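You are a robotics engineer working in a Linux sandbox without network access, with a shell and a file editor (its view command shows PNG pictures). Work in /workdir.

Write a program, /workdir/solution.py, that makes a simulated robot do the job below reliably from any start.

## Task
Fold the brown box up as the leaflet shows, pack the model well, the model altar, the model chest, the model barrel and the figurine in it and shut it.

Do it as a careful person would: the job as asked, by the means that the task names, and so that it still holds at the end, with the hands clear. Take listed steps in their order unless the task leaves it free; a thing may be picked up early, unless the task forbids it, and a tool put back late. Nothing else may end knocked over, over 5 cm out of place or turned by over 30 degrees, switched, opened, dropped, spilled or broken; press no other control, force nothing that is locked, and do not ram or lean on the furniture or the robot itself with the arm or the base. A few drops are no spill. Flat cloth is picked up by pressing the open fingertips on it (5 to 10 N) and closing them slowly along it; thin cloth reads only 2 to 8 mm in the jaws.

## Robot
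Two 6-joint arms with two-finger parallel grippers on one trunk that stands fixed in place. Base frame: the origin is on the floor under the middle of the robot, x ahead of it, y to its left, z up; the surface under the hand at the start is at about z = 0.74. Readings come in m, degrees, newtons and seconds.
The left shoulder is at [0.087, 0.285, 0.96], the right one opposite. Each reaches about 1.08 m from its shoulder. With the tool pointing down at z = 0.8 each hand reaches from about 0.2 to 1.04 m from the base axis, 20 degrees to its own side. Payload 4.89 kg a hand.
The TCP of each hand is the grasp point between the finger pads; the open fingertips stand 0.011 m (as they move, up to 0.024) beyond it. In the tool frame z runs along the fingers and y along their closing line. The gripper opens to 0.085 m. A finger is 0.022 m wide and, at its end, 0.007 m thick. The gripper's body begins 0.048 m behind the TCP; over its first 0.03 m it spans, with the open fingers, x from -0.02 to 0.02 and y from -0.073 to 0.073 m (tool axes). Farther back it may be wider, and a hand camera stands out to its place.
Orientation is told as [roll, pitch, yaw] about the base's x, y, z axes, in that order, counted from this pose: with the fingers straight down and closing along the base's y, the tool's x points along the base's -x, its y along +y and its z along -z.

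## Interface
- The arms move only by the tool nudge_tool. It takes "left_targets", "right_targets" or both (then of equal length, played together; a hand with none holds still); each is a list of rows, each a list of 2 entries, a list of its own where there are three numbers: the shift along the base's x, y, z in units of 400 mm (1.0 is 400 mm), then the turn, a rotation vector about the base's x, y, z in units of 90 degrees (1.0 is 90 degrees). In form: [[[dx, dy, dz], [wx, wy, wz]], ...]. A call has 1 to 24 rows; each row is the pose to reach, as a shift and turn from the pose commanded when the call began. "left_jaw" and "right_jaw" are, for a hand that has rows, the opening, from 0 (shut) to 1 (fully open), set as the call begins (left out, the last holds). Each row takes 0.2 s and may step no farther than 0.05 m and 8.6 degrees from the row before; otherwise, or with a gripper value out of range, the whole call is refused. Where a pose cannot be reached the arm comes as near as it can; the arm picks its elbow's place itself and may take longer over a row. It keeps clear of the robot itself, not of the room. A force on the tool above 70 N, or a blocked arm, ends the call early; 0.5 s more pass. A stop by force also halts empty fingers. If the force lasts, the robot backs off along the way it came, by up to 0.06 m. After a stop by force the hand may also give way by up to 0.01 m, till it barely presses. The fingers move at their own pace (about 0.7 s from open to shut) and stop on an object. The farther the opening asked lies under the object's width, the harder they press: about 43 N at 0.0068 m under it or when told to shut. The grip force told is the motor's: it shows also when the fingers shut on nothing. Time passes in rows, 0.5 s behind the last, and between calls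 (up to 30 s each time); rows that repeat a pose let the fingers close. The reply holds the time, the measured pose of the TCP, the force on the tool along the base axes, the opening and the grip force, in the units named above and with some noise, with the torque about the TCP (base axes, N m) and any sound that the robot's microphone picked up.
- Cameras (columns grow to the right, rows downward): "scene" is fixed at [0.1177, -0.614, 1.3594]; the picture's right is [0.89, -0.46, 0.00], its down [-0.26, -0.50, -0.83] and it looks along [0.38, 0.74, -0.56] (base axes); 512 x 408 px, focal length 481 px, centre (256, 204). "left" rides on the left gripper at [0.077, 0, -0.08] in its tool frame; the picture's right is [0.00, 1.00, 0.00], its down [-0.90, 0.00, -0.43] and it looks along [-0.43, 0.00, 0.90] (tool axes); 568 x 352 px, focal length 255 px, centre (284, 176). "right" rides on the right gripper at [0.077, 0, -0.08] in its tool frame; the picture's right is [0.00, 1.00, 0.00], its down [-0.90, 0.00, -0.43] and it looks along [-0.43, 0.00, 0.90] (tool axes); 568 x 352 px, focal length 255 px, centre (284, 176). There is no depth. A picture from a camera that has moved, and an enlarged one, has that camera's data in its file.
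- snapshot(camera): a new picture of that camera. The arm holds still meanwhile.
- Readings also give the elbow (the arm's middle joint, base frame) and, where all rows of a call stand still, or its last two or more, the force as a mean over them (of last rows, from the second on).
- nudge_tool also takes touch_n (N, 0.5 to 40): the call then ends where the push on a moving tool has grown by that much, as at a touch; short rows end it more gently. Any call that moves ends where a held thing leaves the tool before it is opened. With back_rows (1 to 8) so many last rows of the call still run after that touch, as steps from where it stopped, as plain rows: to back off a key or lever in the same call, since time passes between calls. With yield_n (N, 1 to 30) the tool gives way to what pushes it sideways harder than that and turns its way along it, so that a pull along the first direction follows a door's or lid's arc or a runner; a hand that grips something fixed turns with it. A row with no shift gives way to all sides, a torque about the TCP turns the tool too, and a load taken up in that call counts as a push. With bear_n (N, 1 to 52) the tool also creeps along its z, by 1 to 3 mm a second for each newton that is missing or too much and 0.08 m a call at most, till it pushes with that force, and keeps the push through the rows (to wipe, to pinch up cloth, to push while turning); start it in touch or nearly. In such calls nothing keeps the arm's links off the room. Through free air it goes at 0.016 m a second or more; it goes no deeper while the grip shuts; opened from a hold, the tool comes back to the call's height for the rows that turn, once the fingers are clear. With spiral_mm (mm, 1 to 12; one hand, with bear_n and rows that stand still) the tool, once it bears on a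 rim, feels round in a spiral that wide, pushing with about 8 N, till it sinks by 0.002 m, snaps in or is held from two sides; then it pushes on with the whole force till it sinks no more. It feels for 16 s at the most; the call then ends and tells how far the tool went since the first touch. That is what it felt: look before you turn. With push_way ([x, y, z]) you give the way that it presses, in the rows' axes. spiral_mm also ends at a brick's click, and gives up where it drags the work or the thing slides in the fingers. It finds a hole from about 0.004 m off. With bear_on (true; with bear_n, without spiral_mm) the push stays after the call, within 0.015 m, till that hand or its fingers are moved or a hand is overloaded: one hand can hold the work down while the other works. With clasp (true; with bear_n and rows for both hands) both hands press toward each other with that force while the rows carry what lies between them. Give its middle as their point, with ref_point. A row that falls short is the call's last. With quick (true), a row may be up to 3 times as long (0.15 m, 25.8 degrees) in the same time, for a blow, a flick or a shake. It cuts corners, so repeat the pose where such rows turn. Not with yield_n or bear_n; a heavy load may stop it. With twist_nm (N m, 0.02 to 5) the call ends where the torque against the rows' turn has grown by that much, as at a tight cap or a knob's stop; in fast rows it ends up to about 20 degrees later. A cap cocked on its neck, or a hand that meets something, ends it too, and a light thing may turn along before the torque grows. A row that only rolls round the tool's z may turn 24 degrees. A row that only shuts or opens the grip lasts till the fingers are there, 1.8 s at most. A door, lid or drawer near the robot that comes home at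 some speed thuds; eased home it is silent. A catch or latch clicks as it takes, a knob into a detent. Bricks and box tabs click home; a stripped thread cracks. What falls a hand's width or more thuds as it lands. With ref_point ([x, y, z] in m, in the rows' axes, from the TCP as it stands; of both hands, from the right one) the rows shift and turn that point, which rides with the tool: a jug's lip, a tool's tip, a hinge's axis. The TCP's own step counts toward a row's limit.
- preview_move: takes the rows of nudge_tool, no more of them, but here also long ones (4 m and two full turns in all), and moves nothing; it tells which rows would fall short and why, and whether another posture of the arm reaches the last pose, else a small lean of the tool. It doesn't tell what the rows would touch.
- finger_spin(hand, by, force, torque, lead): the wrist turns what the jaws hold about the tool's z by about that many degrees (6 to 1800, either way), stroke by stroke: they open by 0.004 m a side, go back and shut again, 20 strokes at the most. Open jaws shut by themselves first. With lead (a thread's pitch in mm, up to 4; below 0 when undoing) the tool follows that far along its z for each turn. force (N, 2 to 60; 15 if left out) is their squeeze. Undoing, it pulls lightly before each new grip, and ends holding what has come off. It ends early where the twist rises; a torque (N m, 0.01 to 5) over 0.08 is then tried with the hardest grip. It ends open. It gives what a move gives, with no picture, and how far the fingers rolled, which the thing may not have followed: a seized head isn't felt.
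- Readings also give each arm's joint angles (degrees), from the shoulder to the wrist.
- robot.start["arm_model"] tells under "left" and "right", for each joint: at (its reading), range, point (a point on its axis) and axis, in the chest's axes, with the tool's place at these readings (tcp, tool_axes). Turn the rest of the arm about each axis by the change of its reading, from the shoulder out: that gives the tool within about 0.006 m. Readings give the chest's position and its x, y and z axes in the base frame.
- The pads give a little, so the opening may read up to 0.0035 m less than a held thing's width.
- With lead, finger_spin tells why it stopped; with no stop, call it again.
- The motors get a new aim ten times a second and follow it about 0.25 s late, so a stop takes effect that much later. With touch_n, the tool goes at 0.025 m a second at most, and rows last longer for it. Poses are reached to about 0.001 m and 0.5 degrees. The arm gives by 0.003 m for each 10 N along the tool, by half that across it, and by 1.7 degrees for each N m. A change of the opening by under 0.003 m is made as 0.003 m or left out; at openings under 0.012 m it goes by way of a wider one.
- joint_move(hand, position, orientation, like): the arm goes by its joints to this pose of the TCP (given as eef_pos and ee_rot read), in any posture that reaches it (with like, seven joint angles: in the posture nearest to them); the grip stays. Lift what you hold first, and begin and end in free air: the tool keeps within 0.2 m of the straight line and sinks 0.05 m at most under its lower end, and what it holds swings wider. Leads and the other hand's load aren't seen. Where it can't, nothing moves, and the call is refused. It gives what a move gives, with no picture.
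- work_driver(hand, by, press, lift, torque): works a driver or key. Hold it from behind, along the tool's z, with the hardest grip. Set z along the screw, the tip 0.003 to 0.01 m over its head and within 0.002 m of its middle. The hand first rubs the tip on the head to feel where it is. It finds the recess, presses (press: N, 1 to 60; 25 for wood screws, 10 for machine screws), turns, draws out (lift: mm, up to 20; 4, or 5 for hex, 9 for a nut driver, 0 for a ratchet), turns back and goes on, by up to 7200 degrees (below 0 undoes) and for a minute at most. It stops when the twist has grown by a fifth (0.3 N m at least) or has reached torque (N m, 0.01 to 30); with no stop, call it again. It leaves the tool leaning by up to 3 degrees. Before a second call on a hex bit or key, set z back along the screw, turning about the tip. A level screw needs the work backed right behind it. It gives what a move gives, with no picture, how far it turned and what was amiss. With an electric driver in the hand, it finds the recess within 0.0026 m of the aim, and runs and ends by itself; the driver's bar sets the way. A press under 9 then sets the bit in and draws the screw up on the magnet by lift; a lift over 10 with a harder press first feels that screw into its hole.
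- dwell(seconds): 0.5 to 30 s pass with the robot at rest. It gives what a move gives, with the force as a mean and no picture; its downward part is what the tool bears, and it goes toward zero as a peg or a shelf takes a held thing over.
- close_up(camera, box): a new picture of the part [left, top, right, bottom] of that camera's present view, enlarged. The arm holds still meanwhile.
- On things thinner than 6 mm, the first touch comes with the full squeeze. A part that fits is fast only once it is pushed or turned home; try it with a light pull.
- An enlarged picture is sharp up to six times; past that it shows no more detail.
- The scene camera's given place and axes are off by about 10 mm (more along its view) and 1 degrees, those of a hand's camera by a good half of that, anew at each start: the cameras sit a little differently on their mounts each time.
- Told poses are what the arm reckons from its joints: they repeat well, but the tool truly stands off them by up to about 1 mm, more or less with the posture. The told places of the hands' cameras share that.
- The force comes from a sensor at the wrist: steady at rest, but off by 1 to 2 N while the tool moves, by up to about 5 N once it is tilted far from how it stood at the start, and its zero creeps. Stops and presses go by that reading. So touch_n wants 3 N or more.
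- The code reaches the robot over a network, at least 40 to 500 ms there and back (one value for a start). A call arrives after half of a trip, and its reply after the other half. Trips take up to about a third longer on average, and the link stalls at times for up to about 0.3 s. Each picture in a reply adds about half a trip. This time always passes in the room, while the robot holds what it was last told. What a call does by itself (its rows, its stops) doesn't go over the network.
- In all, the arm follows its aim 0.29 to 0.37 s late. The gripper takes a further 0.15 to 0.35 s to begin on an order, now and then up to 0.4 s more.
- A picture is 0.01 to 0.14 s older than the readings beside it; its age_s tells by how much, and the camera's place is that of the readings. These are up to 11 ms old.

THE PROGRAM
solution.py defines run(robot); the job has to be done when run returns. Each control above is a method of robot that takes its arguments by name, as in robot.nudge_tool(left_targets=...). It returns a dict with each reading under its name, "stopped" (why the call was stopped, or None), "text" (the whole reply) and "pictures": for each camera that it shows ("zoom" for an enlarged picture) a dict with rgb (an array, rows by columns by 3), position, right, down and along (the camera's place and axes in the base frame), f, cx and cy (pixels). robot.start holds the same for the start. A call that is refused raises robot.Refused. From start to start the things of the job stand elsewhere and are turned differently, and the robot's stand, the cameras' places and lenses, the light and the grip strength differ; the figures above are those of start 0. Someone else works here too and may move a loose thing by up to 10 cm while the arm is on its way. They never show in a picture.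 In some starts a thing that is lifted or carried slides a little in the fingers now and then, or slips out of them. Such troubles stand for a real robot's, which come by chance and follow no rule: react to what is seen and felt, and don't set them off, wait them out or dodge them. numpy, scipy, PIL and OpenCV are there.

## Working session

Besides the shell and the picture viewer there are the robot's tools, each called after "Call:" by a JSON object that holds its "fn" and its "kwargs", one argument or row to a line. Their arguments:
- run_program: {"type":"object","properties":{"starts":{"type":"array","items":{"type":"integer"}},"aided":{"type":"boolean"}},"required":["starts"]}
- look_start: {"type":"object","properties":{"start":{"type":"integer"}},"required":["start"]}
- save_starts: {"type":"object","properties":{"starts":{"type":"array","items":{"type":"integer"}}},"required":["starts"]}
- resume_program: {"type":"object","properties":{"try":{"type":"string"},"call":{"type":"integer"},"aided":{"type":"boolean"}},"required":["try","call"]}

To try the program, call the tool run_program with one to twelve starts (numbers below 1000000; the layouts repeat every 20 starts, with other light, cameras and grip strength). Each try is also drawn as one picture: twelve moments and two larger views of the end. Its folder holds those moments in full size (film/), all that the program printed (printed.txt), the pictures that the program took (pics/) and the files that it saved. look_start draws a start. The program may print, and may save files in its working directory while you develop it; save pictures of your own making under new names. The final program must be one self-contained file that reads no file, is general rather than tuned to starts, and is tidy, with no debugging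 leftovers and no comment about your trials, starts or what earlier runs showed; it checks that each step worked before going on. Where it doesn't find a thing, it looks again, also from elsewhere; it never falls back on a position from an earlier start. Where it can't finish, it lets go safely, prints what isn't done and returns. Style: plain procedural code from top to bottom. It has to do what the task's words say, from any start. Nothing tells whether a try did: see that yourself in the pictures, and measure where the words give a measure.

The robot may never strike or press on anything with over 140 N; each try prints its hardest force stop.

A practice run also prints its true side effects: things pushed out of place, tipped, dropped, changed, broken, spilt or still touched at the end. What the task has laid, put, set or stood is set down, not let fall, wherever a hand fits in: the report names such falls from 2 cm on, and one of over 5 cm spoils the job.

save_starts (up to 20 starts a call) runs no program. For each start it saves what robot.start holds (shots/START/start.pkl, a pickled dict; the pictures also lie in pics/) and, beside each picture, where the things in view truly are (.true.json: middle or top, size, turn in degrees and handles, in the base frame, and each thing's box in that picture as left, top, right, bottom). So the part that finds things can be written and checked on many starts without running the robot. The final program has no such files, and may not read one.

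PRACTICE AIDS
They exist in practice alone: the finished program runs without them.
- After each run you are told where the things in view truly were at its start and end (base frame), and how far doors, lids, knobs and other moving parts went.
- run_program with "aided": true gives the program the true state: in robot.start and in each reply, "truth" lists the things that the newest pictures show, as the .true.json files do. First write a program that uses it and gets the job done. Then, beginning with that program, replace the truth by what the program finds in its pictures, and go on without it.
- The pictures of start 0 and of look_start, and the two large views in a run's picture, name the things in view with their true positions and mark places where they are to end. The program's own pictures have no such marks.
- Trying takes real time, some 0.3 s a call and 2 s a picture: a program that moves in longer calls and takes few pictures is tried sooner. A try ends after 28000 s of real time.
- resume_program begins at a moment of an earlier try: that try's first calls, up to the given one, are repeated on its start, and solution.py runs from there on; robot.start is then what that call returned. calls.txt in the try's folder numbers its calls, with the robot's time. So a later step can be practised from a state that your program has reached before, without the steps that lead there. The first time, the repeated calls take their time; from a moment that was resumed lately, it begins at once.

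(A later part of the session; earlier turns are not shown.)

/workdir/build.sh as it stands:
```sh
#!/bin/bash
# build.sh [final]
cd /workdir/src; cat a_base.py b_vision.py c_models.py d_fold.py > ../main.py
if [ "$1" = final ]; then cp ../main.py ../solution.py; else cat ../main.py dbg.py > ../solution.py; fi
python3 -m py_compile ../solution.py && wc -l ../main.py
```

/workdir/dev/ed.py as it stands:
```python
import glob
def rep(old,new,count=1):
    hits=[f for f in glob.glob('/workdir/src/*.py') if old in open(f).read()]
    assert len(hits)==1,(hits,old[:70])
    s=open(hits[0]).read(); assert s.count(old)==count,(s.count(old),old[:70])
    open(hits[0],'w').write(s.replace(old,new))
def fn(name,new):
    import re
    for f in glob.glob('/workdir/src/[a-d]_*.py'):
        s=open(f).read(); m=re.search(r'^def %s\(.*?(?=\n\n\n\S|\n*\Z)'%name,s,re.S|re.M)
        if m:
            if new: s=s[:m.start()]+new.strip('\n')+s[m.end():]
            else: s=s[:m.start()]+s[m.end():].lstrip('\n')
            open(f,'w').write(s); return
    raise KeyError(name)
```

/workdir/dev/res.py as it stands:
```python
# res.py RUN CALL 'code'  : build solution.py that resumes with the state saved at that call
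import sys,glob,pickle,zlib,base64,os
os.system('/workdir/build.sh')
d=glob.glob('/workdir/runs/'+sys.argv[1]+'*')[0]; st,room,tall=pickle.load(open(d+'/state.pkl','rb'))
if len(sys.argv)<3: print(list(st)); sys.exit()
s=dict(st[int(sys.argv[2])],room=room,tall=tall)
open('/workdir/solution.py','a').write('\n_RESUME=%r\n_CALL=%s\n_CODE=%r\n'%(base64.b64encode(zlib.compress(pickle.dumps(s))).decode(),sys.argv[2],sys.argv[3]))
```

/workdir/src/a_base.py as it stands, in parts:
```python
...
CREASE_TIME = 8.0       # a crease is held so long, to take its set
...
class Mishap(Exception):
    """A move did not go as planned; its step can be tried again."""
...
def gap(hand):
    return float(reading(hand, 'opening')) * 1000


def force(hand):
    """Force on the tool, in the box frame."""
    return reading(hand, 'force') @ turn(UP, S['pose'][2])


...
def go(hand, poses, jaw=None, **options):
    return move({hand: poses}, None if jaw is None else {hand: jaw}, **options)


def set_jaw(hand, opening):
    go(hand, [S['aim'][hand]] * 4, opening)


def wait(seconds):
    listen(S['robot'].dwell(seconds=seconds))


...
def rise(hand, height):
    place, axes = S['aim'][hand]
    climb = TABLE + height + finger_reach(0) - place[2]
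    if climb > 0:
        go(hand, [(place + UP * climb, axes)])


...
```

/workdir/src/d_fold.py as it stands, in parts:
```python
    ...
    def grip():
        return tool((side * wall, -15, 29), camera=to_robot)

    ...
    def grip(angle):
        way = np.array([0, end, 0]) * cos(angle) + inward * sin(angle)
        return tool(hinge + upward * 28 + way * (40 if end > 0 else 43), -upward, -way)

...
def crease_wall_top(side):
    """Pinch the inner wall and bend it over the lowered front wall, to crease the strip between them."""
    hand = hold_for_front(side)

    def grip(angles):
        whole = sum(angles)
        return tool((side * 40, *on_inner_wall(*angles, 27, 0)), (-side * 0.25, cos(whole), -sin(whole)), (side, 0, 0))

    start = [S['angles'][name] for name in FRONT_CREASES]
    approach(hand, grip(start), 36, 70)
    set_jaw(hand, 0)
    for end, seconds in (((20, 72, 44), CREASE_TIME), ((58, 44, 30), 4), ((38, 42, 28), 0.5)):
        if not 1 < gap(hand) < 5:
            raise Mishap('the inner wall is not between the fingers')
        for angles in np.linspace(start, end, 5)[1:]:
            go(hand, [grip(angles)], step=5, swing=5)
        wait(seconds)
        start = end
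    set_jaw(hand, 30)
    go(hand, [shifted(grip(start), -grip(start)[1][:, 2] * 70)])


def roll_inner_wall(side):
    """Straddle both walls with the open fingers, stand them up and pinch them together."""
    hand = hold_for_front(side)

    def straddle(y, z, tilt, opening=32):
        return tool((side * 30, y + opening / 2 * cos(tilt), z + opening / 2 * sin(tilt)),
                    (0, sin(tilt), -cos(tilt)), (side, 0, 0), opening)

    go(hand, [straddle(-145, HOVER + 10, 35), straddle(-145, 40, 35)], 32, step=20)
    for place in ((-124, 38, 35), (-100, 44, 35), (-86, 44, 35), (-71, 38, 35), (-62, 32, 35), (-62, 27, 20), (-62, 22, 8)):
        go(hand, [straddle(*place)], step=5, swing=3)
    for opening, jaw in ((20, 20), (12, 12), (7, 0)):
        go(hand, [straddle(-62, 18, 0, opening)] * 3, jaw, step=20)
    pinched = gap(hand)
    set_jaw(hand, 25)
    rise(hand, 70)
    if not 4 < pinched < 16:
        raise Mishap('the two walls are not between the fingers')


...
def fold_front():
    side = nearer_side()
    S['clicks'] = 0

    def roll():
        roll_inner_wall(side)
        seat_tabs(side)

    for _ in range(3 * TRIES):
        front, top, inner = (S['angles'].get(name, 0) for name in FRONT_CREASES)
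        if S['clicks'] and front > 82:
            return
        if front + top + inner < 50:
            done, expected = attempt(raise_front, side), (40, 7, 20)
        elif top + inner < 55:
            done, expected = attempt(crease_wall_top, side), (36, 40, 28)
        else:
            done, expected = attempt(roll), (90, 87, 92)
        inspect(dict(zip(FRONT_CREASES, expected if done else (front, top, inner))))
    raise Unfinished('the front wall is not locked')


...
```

Call:
{"fn": "run_program", "kwargs": {
  "starts": [4],
  "aided": true
}}

```text
start 4: the program ran to its end; ended at 1157 s after 604 calls; force stops 0; side effects: none; picture: runs/036_start4/film.png
truly, at the start (base frame, m): brown box middle [0.536, -0.048, 0.741], turned -96.0 degrees; model well middle [0.466, -0.22, 0.749], turned 74.0 degrees; brown box inside top [0.538, -0.048, 0.742], turned -96.0 degrees; model altar middle [0.702, 0.112, 0.75], turned -170.0 degrees; model chest middle [0.698, -0.25, 0.751], turned -126.0 degrees; model barrel middle [0.76, 0.11, 0.752], turned 173.0 degrees; figurine middle [0.67, 0.176, 0.753], turned -166.0 degrees; brown box left side middle [0.547, 0.052, 0.741], turned to -0.0 degrees (shut 90.0, open 0.0); brown box left back ear middle [0.631, 0.043, 0.741], turned to 0.0 degrees (shut 90.0, open 0.0); brown box left front ear middle [0.46, 0.061, 0.741], turned to -0.0 degrees (shut 90.0, open 0.0); crypt wall tile middle [0.565, -0.385, 0.771], turned -87.0 degrees; crypt corner tile middle [0.65, -0.385, 0.777], turned -86.0 degrees; brown box right back ear middle [0.61, -0.157, 0.741], turned to 0.0 degrees (shut 90.0, open 0.0); brown box left lid wing middle [0.713, 0.024, 0.741], turned to 0.0 degrees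 (shut 90.0, open 0.0); brown box right side middle [0.526, -0.148, 0.741], turned to -0.0 degrees (shut 90.0, open 0.0); brown box right lid wing middle [0.695, -0.155, 0.741], turned to 0.0 degrees (shut 90.0, open 0.0)
truly, at the end (base frame, m): brown box middle [0.607, -0.055, 0.741], turned -93.0 degrees; model well middle [0.466, -0.22, 0.749], turned 74.0 degrees; brown box inside top [0.608, -0.055, 0.742], turned -93.0 degrees; model altar middle [0.702, 0.112, 0.75], turned -170.0 degrees; model chest middle [0.698, -0.25, 0.751], turned -126.0 degrees; model barrel middle [0.76, 0.11, 0.752], turned 173.0 degrees; brown box left side middle [0.61, 0.023, 0.766], turned to 86.7 degrees (shut 90.0, open 0.0); brown box left back ear middle [0.668, -0.007, 0.767], turned to 87.2 degrees (shut 90.0, open 0.0); brown box right side middle [0.603, -0.133, 0.766], turned to 86.1 degrees (shut 90.0, open 0.0); brown box right back ear middle [0.663, -0.109, 0.767], turned to 87.5 degrees (shut 90.0, open 0.0); brown box left front ear middle [0.55, -0.004, 0.767], turned to 87.6 degrees (shut 90.0, open 0.0); brown box inner wall middle [0.538, -0.051, 0.795], turned to 73.7 degrees (shut 90.0, open 0.0); brown box right front ear middle [0.545, -0.101, 0.767], turned to 87.5 degrees (shut 90.0, open 0.0); brown box right lid wing middle [0.77, -0.154, 0.741], turned to -0.0 degrees (shut 90.0, open 0.0); brown box back wall middle [0.691, -0.059, 0.741], turned to 0.0 degrees (shut 90.0, open 0.0); brown box left lid wing middle [0.779, 0.027, 0.741], turned to 0.0 degrees (shut 90.0, open 0.0)
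truly, parts that move: brown box left side turns from 90 (shut) to 0 (open) degrees: -0 at the start, -0 to 145.4 on the way, 86.7 at the end; brown box left back ear turns from 90 (shut) to 0 (open) degrees: 0 at the start, -22.5 to 147.8 on the way, 87.2 at the end; brown box left front ear turns from 90 (shut) to 0 (open) degrees: -0 at the start, -22.5 to 147.6 on the way, 87.6 at the end; brown box right back ear turns from 90 (shut) to 0 (open) degrees: 0 at the start, -19.6 to 148.5 on the way, 87.5 at the end; brown box left lid wing turns from 90 (shut) to 0 (open) degrees: 0 at the start, 0 to 0.1 on the way, 0 at the end; brown box right side turns from 90 (shut) to 0 (open) degrees: -0 at the start, -0 to 144.4 on the way, 86.1 at the end; brown box right lid wing turns from 90 (shut) to 0 (open) degrees: 0 at the start, 0 to 0 on the way, -0 at the end; brown box right front ear turns from 90 (shut) to 0 (open) degrees: -0 at the start, -19.7 to 147.9 on the way, 87.5 at the end
Trying again: the two walls are not between the fingers
Trying again: the two walls are not between the fingers
Trying again: the two walls are not between the fingers
Trying again: the front wall is not locked
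Stopped, as the front wall is not locked. Not done: fold the box, pack the models, shut the box.
```

```bash
cd /workdir && L=runs/036_start4/log.txt; grep -E 'bend_panel' $L | sed -n 6,7p | cut -c1-160; awk '/raise_front/{f=1} f' $L | grep -v -E 'hold|release|inspect|approach' | sed -E 's/pose \[[^]]*\] .*lbe:[0-9\/]* //; s/<fold_front//' | head -64 | cut -c1-150
```

```text
  48 t94 bend_panel<fold_panel l(-57.3 0.4 23.7) F(-6 -0 3) o0.0 r(25.2 1.0 5.5) F(4 -2 24) o0.0 lbe:-22 lfe:-22
  49 t97 bend_panel<fold_panel l(-114.5 0.5 109.2) F(-0 0 -0) o0.0 lbe:-9 lfe:-9 ls:86
  168 t375 pry_up<raise_front r(10.6 -167.7 -0.1) F(2 -9 12) o0.0
  169 t378 pry_up<raise_front r(10.8 -144.2 38.8) F(1 -8 6) o0.0 iw:38 wt:17
  170 t379 pry_up<raise_front r(10.4 -173.3 27.5) F(-1 -0 0) o0.0 iw:14 wt:4
  171 t381 raise_front r(10.8 -175.1 2.1) F(-0 -0 -0) o0.0
  172 t386 raise_front r(10.7 -78.6 77.3) F(-0 -1 1) o0.0 fw:61 iw:34 wt:17
  173 t388 raise_front r(10.1 -50.5 77.0) F(-1 -1 1) o0.0 fw:84 iw:30
  174 t391 raise_front r(10.3 -142.2 129.9) F(-1 0 -1) o0.0 fw:40 iw:18
LOCATE 179 2 True [364, 370] fw:39 wt:6 iw:19 true [594. -51.] -90.0
LOCATE 184 1 True [369] fw:39/39 wt:6/7 iw:19 true [594. -51.] -90.0
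  187 t416 set_jaw<crease_wall_top r(40.1 -113.0 60.8) F(-0 0 -0) o2.3
  188 t418 crease_wall_top r(40.1 -107.1 60.6) F(-1 1 -0) o2.3 fw:35 iw:33 wt:14
  189 t420 crease_wall_top r(40.1 -100.4 57.5) F(2 1 1) o2.3 fw:31 iw:51 wt:18
  190 t422 crease_wall_top r(40.1 -93.7 52.2) F(-1 -1 2) o2.3 fw:27 iw:73
  191 t424 crease_wall_top r(40.2 -88.6 42.9) F(-0 -2 2) o2.3 fw:23 iw:96
  192 t433 crease_wall_top l(-21.4 15.9 6.0) F(1 -5 25) o0.0 r(40.2 -88.2 42.8) F(-0 -2 2) o2.3
  193 t434 crease_wall_top r(40.3 -84.5 50.4) F(0 -2 1) o2.3 fw:32 iw:90 wt:13
  194 t435 crease_wall_top r(40.1 -80.0 57.0) F(-0 -2 1) o2.3 fw:41 iw:82
  195 t437 crease_wall_top r(40.1 -74.1 63.4) F(-2 -0 1) o2.3 fw:50 iw:73 wt:10
  196 t438 crease_wall_top r(40.3 -67.6 68.6) F(-1 -1 -0) o2.3 fw:59 iw:64
  197 t443 crease_wall_top l(-21.4 16.3 6.0) F(0 -4 25) o0.0 r(40.3 -67.7 68.5) F(-1 -1 0) o2.3
  198 t444 crease_wall_top r(40.2 -73.8 67.9) F(1 0 -0) o2.3 fw:54
  199 t445 crease_wall_top r(40.2 -79.6 66.9) F(1 2 -2) o2.3 fw:50
  200 t446 crease_wall_top r(40.2 -85.9 65.0) F(1 1 -2) o2.3 fw:44 iw:62
  201 t448 crease_wall_top r(40.2 -91.4 62.8) F(-0 3 -2) o2.3 fw:40 wt:7
  202 t449 crease_wall_top l(-21.4 16.4 6.0) F(-1 -4 25) o0.0 r(40.2 -91.6 62.8) F(0 3 -2) o2.3
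  203 t451 set_jaw<crease_wall_top r(40.4 -91.7 63.6) F(-1 1 -0) o30.0 iw:57
  204 t452 crease_wall_top r(57.2 -71.0 128.1) F(-1 0 -1) o30.0
LOCATE 209 2 True [345, 359] fw:40 wt:5 iw:59/57 true [596. -51.] -90.0
LOCATE 214 1 True [357] fw:40/40 wt:5/7 iw:59 true [596. -51.] -90.0
  215 t475 roll_inner_wall<roll r(30.2 -132.4 49.9) F(-0 -1 -0) o32.0
  216 t477 roll_inner_wall<roll r(29.9 -111.3 48.3) F(-0 -1 0) o32.0 iw:61
  217 t478 roll_inner_wall<roll r(30.4 -87.7 54.0) F(-1 -2 -1) o32.0 fw:59 iw:67
  218 t480 roll_inner_wall<roll r(30.2 -73.1 54.0) F(-0 -2 0) o32.0 fw:70 iw:71
  219 t482 roll_inner_wall<roll r(29.9 -58.4 48.2) F(-1 -2 1) o32.0 fw:82 iw:81 wt:12
  220 t483 roll_inner_wall<roll r(29.9 -49.1 42.7) F(-1 -2 1) o32.0 fw:90 iw:86 lfe:90 rfe:90
  221 t485 roll_inner_wall<roll r(29.5 -47.5 33.7) F(-0 0 2) o32.0 fw:88 iw:109 wt:15
  222 t487 roll_inner_wall<roll r(29.9 -46.1 25.3) F(-1 0 2) o32.0 iw:121
  223 t488 roll_inner_wall<roll r(30.0 -50.4 19.0) F(-0 6 -1) o21.6 fw:90 iw:131 wt:24
  224 t490 roll_inner_wall<roll r(29.9 -53.8 18.3) F(-1 8 -0) o14.0 iw:128 rs:88 wt:39
  225 t491 roll_inner_wall<roll r(30.0 -56.9 17.2) F(-2 9 -0) o7.5 iw:124 wt:55
  226 t494 set_jaw<roll_inner_wall r(30.1 -56.6 17.8) F(-1 1 0) o24.8 iw:118 wt:45
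  227 t496 rise<roll_inner_wall r(30.2 -57.8 70.2) F(-0 0 -0) o24.8 fw:52 iw:73 lfe:88 rfe:88 wt:28
  228 t498 seat_tabs<roll r(30.3 -52.0 70.6) F(-0 -0 -1) o0.0
  229 t500 seat_tabs<roll r(29.7 -51.2 54.8) F(0 1 2) o0.0 fw:41 iw:90 wt:30
  230 t501 seat_tabs<roll r(29.9 -51.5 51.4) F(-0 -1 6) o0.0 iw:93 ls:90 rfe:90
  231 t502 seat_tabs<roll r(29.8 -51.4 51.3) F(1 0 9) o0.0
  232 t504 seat_tabs<roll r(29.8 -51.3 51.2) F(1 -1 14) o0.0 lfe:91
  233 t505 seat_tabs<roll r(29.8 -51.1 51.1) F(2 -2 18) o0.0 lfe:94 rfe:94
  234 t506 rise<seat_tabs r(30.0 -51.1 69.5) F(-0 0 -1) o0.0 iw:73 lfe:88 ls:87 rfe:88 wt:28
  235 t508 seat_tabs<roll r(30.4 -50.2 70.2) F(-0 -0 -1) o0.0
  236 t510 seat_tabs<roll r(29.9 -50.0 53.8) F(-1 0 0) o0.0 fw:36 iw:86
  237 t511 seat_tabs<roll r(29.9 -50.6 49.9) F(-0 0 1) o0.0 fw:33 iw:91
  238 t513 seat_tabs<roll r(29.9 -50.3 48.2) F(0 1 1) o0.0 wt:31
  239 t514 seat_tabs<roll r(29.9 -50.4 47.1) F(1 0 5) o0.0 iw:93
  240 t515 seat_tabs<roll r(29.8 -49.5 46.5) F(1 0 8) o0.0
  241 t516 rise<seat_tabs r(29.7 -50.6 69.3) F(-0 0 -1) o0.0 fw:40 iw:73 wt:28
  242 t518 seat_tabs<roll r(29.0 -52.9 69.8) F(-0 1 -0) o0.0
  243 t520 seat_tabs<roll r(30.3 -53.2 53.9) F(-1 0 1) o0.0 fw:34 iw:86
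  244 t522 seat_tabs<roll r(30.1 -54.0 50.2) F(-0 1 1) o0.0 fw:31 iw:90
  245 t523 seat_tabs<roll r(30.1 -53.3 48.1) F(-1 1 2) o0.0 wt:30
  246 t524 seat_tabs<roll r(30.2 -53.5 47.1) F(-0 0 4) o0.0 iw:94 rs:91
  247 t525 seat_tabs<roll r(30.2 -53.4 46.9) F(-1 0 6) o0.0
  248 t526 rise<seat_tabs r(30.6 -53.6 70.2) F(-1 0 -1) o0.0 fw:40 iw:73 wt:27
  249 t528 rise<seat_tabs r(30.7 -54.2 110.1) F(-1 -0 -1) o0.0 rs:86
```

```bash
cd /workdir && cat > /tmp/e.py <<'EOF'
import sys; sys.path.insert(0,'/workdir/dev')
from ed import *
rep("""        go(hand, [straddle(-62, 18, 0, opening)] * 3, jaw, step=20)
    pinched = gap(hand)
    set_jaw(hand, 25)
    rise(hand, 70)
    if not 4 < pinched < 16:
        raise Mishap('the two walls are not between the fingers')
""","""        go(hand, [straddle(-61.3, 18, 0, opening)] * 3, jaw, step=20)
    if not 4 < gap(hand) < 16:
        raise Mishap('the two walls are not between the fingers')
    for height in (16, 14, 12, 10, 8, 6, 4):
        go(hand, [straddle(-61.3, height, 0, 7)] * 2)
        if force(hand)[2] > 30:
            break
    wait(4)
    set_jaw(hand, 25)
    rise(hand, 70)
""")
rep("""    for end, seconds in (((20, 72, 44), CREASE_TIME), ((58, 44, 30), 4), ((38, 42, 28), 0.5)):""","""    for end, seconds in (((20, 30, 88), CREASE_TIME), ((58, 14, 62), 4), ((38, 10, 58), 0.5)):""")
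rep("""        for angles in np.linspace(start, end, 5)[1:]:
            go(hand, [grip(angles)], step=5, swing=5)
""","""        go(hand, [grip(angles) for angles in np.linspace(start, end, 7)], step=5, swing=5)
""")
rep("(36, 40, 28)","(38, 8, 58)")
EOF
python3 /tmp/e.py && python3 dev/res.py 036 209 "
front,lid,packing=np.array([588.,-48,-90]),np.array([540.,-60,-90]),np.array([540.,-60,-90])
fold_front(); prepare(lid, LID_ZONES); fold_wings_and_flap(); bring(packing); raise_back_wall(); pack_models(); inspect(); shut_lid()"
```

```text
1355 ../main.py
```

Call:
{"fn": "resume_program", "kwargs": {
  "try": "036_start4",
  "call": 209,
  "aided": true
}}

```text
start 4: the program ran to its end; ended at 1528 s after 637 calls; force stops 0; side effects: none; picture: runs/037_start4/film.png
truly, at the start (base frame, m): brown box middle [0.536, -0.048, 0.741], turned -96.0 degrees; model well middle [0.466, -0.22, 0.749], turned 74.0 degrees; brown box inside top [0.538, -0.048, 0.742], turned -96.0 degrees; model altar middle [0.702, 0.112, 0.75], turned -170.0 degrees; model chest middle [0.698, -0.25, 0.751], turned -126.0 degrees; model barrel middle [0.76, 0.11, 0.752], turned 173.0 degrees; figurine middle [0.67, 0.176, 0.753], turned -166.0 degrees; brown box left side middle [0.547, 0.052, 0.741], turned to -0.0 degrees (shut 90.0, open 0.0); brown box left back ear middle [0.631, 0.043, 0.741], turned to 0.0 degrees (shut 90.0, open 0.0); brown box left front ear middle [0.46, 0.061, 0.741], turned to -0.0 degrees (shut 90.0, open 0.0); crypt wall tile middle [0.565, -0.385, 0.771], turned -87.0 degrees; crypt corner tile middle [0.65, -0.385, 0.777], turned -86.0 degrees; brown box right back ear middle [0.61, -0.157, 0.741], turned to 0.0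 degrees (shut 90.0, open 0.0); brown box left lid wing middle [0.713, 0.024, 0.741], turned to 0.0 degrees (shut 90.0, open 0.0); brown box right side middle [0.526, -0.148, 0.741], turned to -0.0 degrees (shut 90.0, open 0.0); brown box right lid wing middle [0.695, -0.155, 0.741], turned to 0.0 degrees (shut 90.0, open 0.0)
truly, at the end (base frame, m): brown box middle [0.611, -0.055, 0.741], turned -95.0 degrees; model well middle [0.466, -0.22, 0.749], turned 74.0 degrees; brown box inside top [0.612, -0.055, 0.742], turned -95.0 degrees; model altar middle [0.702, 0.112, 0.75], turned -170.0 degrees; model chest middle [0.698, -0.25, 0.751], turned -126.0 degrees; model barrel middle [0.76, 0.11, 0.752], turned 173.0 degrees; brown box left side middle [0.617, 0.023, 0.766], turned to 86.7 degrees (shut 90.0, open 0.0); brown box left back ear middle [0.674, -0.009, 0.767], turned to 86.9 degrees (shut 90.0, open 0.0); brown box right side middle [0.604, -0.132, 0.766], turned to 86.1 degrees (shut 90.0, open 0.0); brown box right back ear middle [0.665, -0.111, 0.767], turned to 87.3 degrees (shut 90.0, open 0.0); brown box left front ear middle [0.556, -0.001, 0.767], turned to 87.6 degrees (shut 90.0, open 0.0); brown box inner wall middle [0.54, -0.048, 0.793], turned to 73.0 degrees (shut 90.0, open 0.0); brown box right front ear middle [0.548, -0.098, 0.767], turned to 87.5 degrees (shut 90.0, open 0.0); brown box right lid wing middle [0.771, -0.159, 0.741], turned to -0.0 degrees (shut 90.0, open 0.0); brown box front wall middle [0.534, -0.048, 0.76], turned to 49.5 degrees (shut 90.0, open 0.0); brown box back wall middle [0.695, -0.062, 0.741], turned to 0.1 degrees (shut 90.0, open 0.0)
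truly, parts that move: brown box left side turns from 90 (shut) to 0 (open) degrees: -0 at the start, -0 to 145.4 on the way, 86.7 at the end; brown box left back ear turns from 90 (shut) to 0 (open) degrees: 0 at the start, -22.5 to 147.8 on the way, 86.9 at the end; brown box left front ear turns from 90 (shut) to 0 (open) degrees: -0 at the start, -22.5 to 147.6 on the way, 87.6 at the end; brown box right back ear turns from 90 (shut) to 0 (open) degrees: 0 at the start, -19.6 to 148.5 on the way, 87.3 at the end; brown box left lid wing turns from 90 (shut) to 0 (open) degrees: 0 at the start, 0 to 0.1 on the way, 0 at the end; brown box right side turns from 90 (shut) to 0 (open) degrees: -0 at the start, -0 to 144.4 on the way, 86.1 at the end; brown box right lid wing turns from 90 (shut) to 0 (open) degrees: 0 at the start, 0 to 0 on the way, -0 at the end; brown box right front ear turns from 90 (shut) to 0 (open) degrees: -0 at the start, -19.7 to 147.9 on the way, 87.5 at the end
STOPPED the front wall is not locked
```

```bash
cd /workdir; ls; cat runs/037_start4/log.txt | cut -c1-220 | tail -50
```

```text
__pycache__
build.sh
dev
main.py
pics
runs
shots
solution.py
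src
start0
LOCATE 798 1 True [423] pose [608.4 -55.4 -94.6] ls:88/87 rs:87/86 rfe:88/88 rbe:87/87 lfe:88/88 lbe:87/87 fw:43/49 wt:67 iw:41/73 true [609. -54.] -95.0
  799 t1455 roll_inner_wall<roll r(30.3 -131.3 49.3) F(0 -1 0) o32.0
  800 t1456 roll_inner_wall<roll r(30.4 -110.9 46.5) F(-0 -1 -0) o32.0
  801 t1458 roll_inner_wall<roll r(30.3 -87.2 52.5) F(0 -1 -1) o32.0
  802 t1460 roll_inner_wall<roll r(30.0 -72.9 53.1) F(-0 -2 0) o32.0 fw:56
  803 t1462 roll_inner_wall<roll r(30.6 -57.6 46.9) F(1 -2 -0) o32.0 fw:72
  804 t1463 roll_inner_wall<roll r(30.3 -49.6 40.7) F(1 -3 0) o32.4 fw:82
  805 t1465 roll_inner_wall<roll r(30.7 -46.7 32.4) F(-0 0 1) o32.4 iw:87 wt:39
  806 t1466 roll_inner_wall<roll r(30.6 -46.2 23.7) F(-0 0 1) o32.4 fw:86 iw:98 wt:42
  807 t1468 roll_inner_wall<roll r(29.7 -51.0 17.5) F(-0 1 1) o20.4 fw:89 iw:112 wt:48
  808 t1469 roll_inner_wall<roll r(30.5 -54.2 17.5) F(1 2 -1) o12.7 iw:123
  809 t1471 roll_inner_wall<roll r(30.2 -55.6 17.2) F(1 8 -0) o7.5 wt:56
  810 t1472 roll_inner_wall<roll r(30.2 -55.6 17.1) F(1 8 2) o7.5
  811 t1473 roll_inner_wall<roll r(30.2 -55.6 17.0) F(2 7 5) o7.5
  812 t1475 roll_inner_wall<roll r(30.2 -55.7 17.0) F(0 6 10) o7.5
  813 t1476 roll_inner_wall<roll r(30.1 -55.6 16.9) F(4 4 16) o7.5
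  814 t1477 roll_inner_wall<roll r(30.1 -55.7 16.9) F(2 3 21) o7.5
  815 t1478 roll_inner_wall<roll r(30.0 -55.7 16.8) F(3 2 26) o7.5 iw:121 wt:59
  816 t1480 roll_inner_wall<roll r(29.9 -55.5 14.4) F(2 -0 26) o7.5
  817 t1484 roll_inner_wall<roll l(-20.5 16.4 6.0) F(-1 -4 26) o0.0 r(29.9 -55.5 14.2) F(2 3 23) o7.5
  818 t1487 set_jaw<roll_inner_wall r(30.0 -55.1 14.7) F(-0 1 0) o24.8 iw:113 wt:52
  819 t1489 rise<roll_inner_wall r(30.1 -58.2 70.2) F(0 0 -1) o24.8 fw:52 iw:73 wt:34
  820 t1490 seat_tabs<roll r(30.2 -51.9 69.4) F(-0 -0 -0) o0.0
  821 t1492 seat_tabs<roll r(29.8 -52.2 54.7) F(0 0 1) o0.0 iw:81
  822 t1494 seat_tabs<roll r(30.2 -51.8 51.3) F(0 1 2) o0.0 iw:85 ls:90 wt:36
  823 t1495 seat_tabs<roll r(30.2 -51.7 51.1) F(0 1 6) o0.0
  824 t1496 seat_tabs<roll r(30.2 -51.7 50.9) F(1 -1 10) o0.0
  825 t1498 seat_tabs<roll r(30.2 -51.4 50.8) F(2 -2 15) o0.0
  826 t1499 rise<seat_tabs r(30.6 -51.7 70.0) F(0 0 -1) o0.0 iw:73 ls:87
  827 t1500 seat_tabs<roll r(29.6 -50.1 70.5) F(0 0 -1) o0.0
  828 t1503 seat_tabs<roll r(30.1 -50.8 54.3) F(1 1 2) o0.0 iw:82
  829 t1504 seat_tabs<roll r(30.2 -50.1 51.6) F(0 1 4) o0.0 iw:85 ls:90
  830 t1506 seat_tabs<roll r(30.2 -50.0 51.3) F(1 -0 8) o0.0
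  831 t1507 seat_tabs<roll r(30.2 -49.9 51.1) F(2 -1 12) o0.0
  832 t1508 seat_tabs<roll r(30.3 -50.0 51.0) F(3 -2 17) o0.0 lfe:92 rfe:92
  833 t1509 rise<seat_tabs r(30.5 -50.8 69.5) F(0 0 -1) o0.0 iw:73 lfe:88 ls:87 rfe:88
  834 t1511 seat_tabs<roll r(30.9 -53.5 70.1) F(0 0 -1) o0.0
  835 t1513 seat_tabs<roll r(29.8 -54.1 54.1) F(0 0 2) o0.0 iw:81
  836 t1514 seat_tabs<roll r(30.2 -53.9 51.1) F(1 1 3) o0.0 fw:50 iw:85 ls:90
  837 t1516 seat_tabs<roll r(30.1 -53.9 50.9) F(1 0 8) o0.0
  838 t1517 seat_tabs<roll r(30.1 -53.9 50.7) F(1 -1 11) o0.0
  839 t1518 seat_tabs<roll r(30.2 -53.8 50.6) F(2 -2 16) o0.0
  840 t1519 rise<seat_tabs r(29.9 -54.2 69.1) F(0 -0 -1) o0.0 iw:73 ls:87
  841 t1520 rise<seat_tabs r(29.4 -53.6 110.0) F(0 0 -1) o0.0
  842 t1522 release<fold_front l(-21.9 15.5 19.3) F(1 1 -1) o0.0
  843 t1523 rise<release l(-21.9 15.7 111.9) F(1 1 -2) o0.0
  844 t1528 inspect<fold_front l(-112.0 32.7 211.0) F(0 0 -1) o0.0 r(134.0 52.5 210.2) F(-0 0 -1) o0.0
LOCATE 846 2 True [477, 403] pose [610.2 -55.9 -95.1] ls:87/87 rs:87/86 rfe:88/88 rbe:87/87 lfe:88/88 lbe:86/87 fw:43 wt:68/35 iw:41/73 true [611. -55.] -95.0
STOPPED the front wall is not locked
END pose [610.2 -55.9 -95.1] ls:87/87 rs:87/86 rfe:88/88 rbe:87/87 lfe:88/88 lbe:86/87 fw:43 wt:68/35 iw:41/73 true [611. -55.] -95.0  chest[ 698. -252.]e[ 0. -2.] figurine[668. 174.]e[-2. -2.] well[ 466. -222.]e[ 0. -2.
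```

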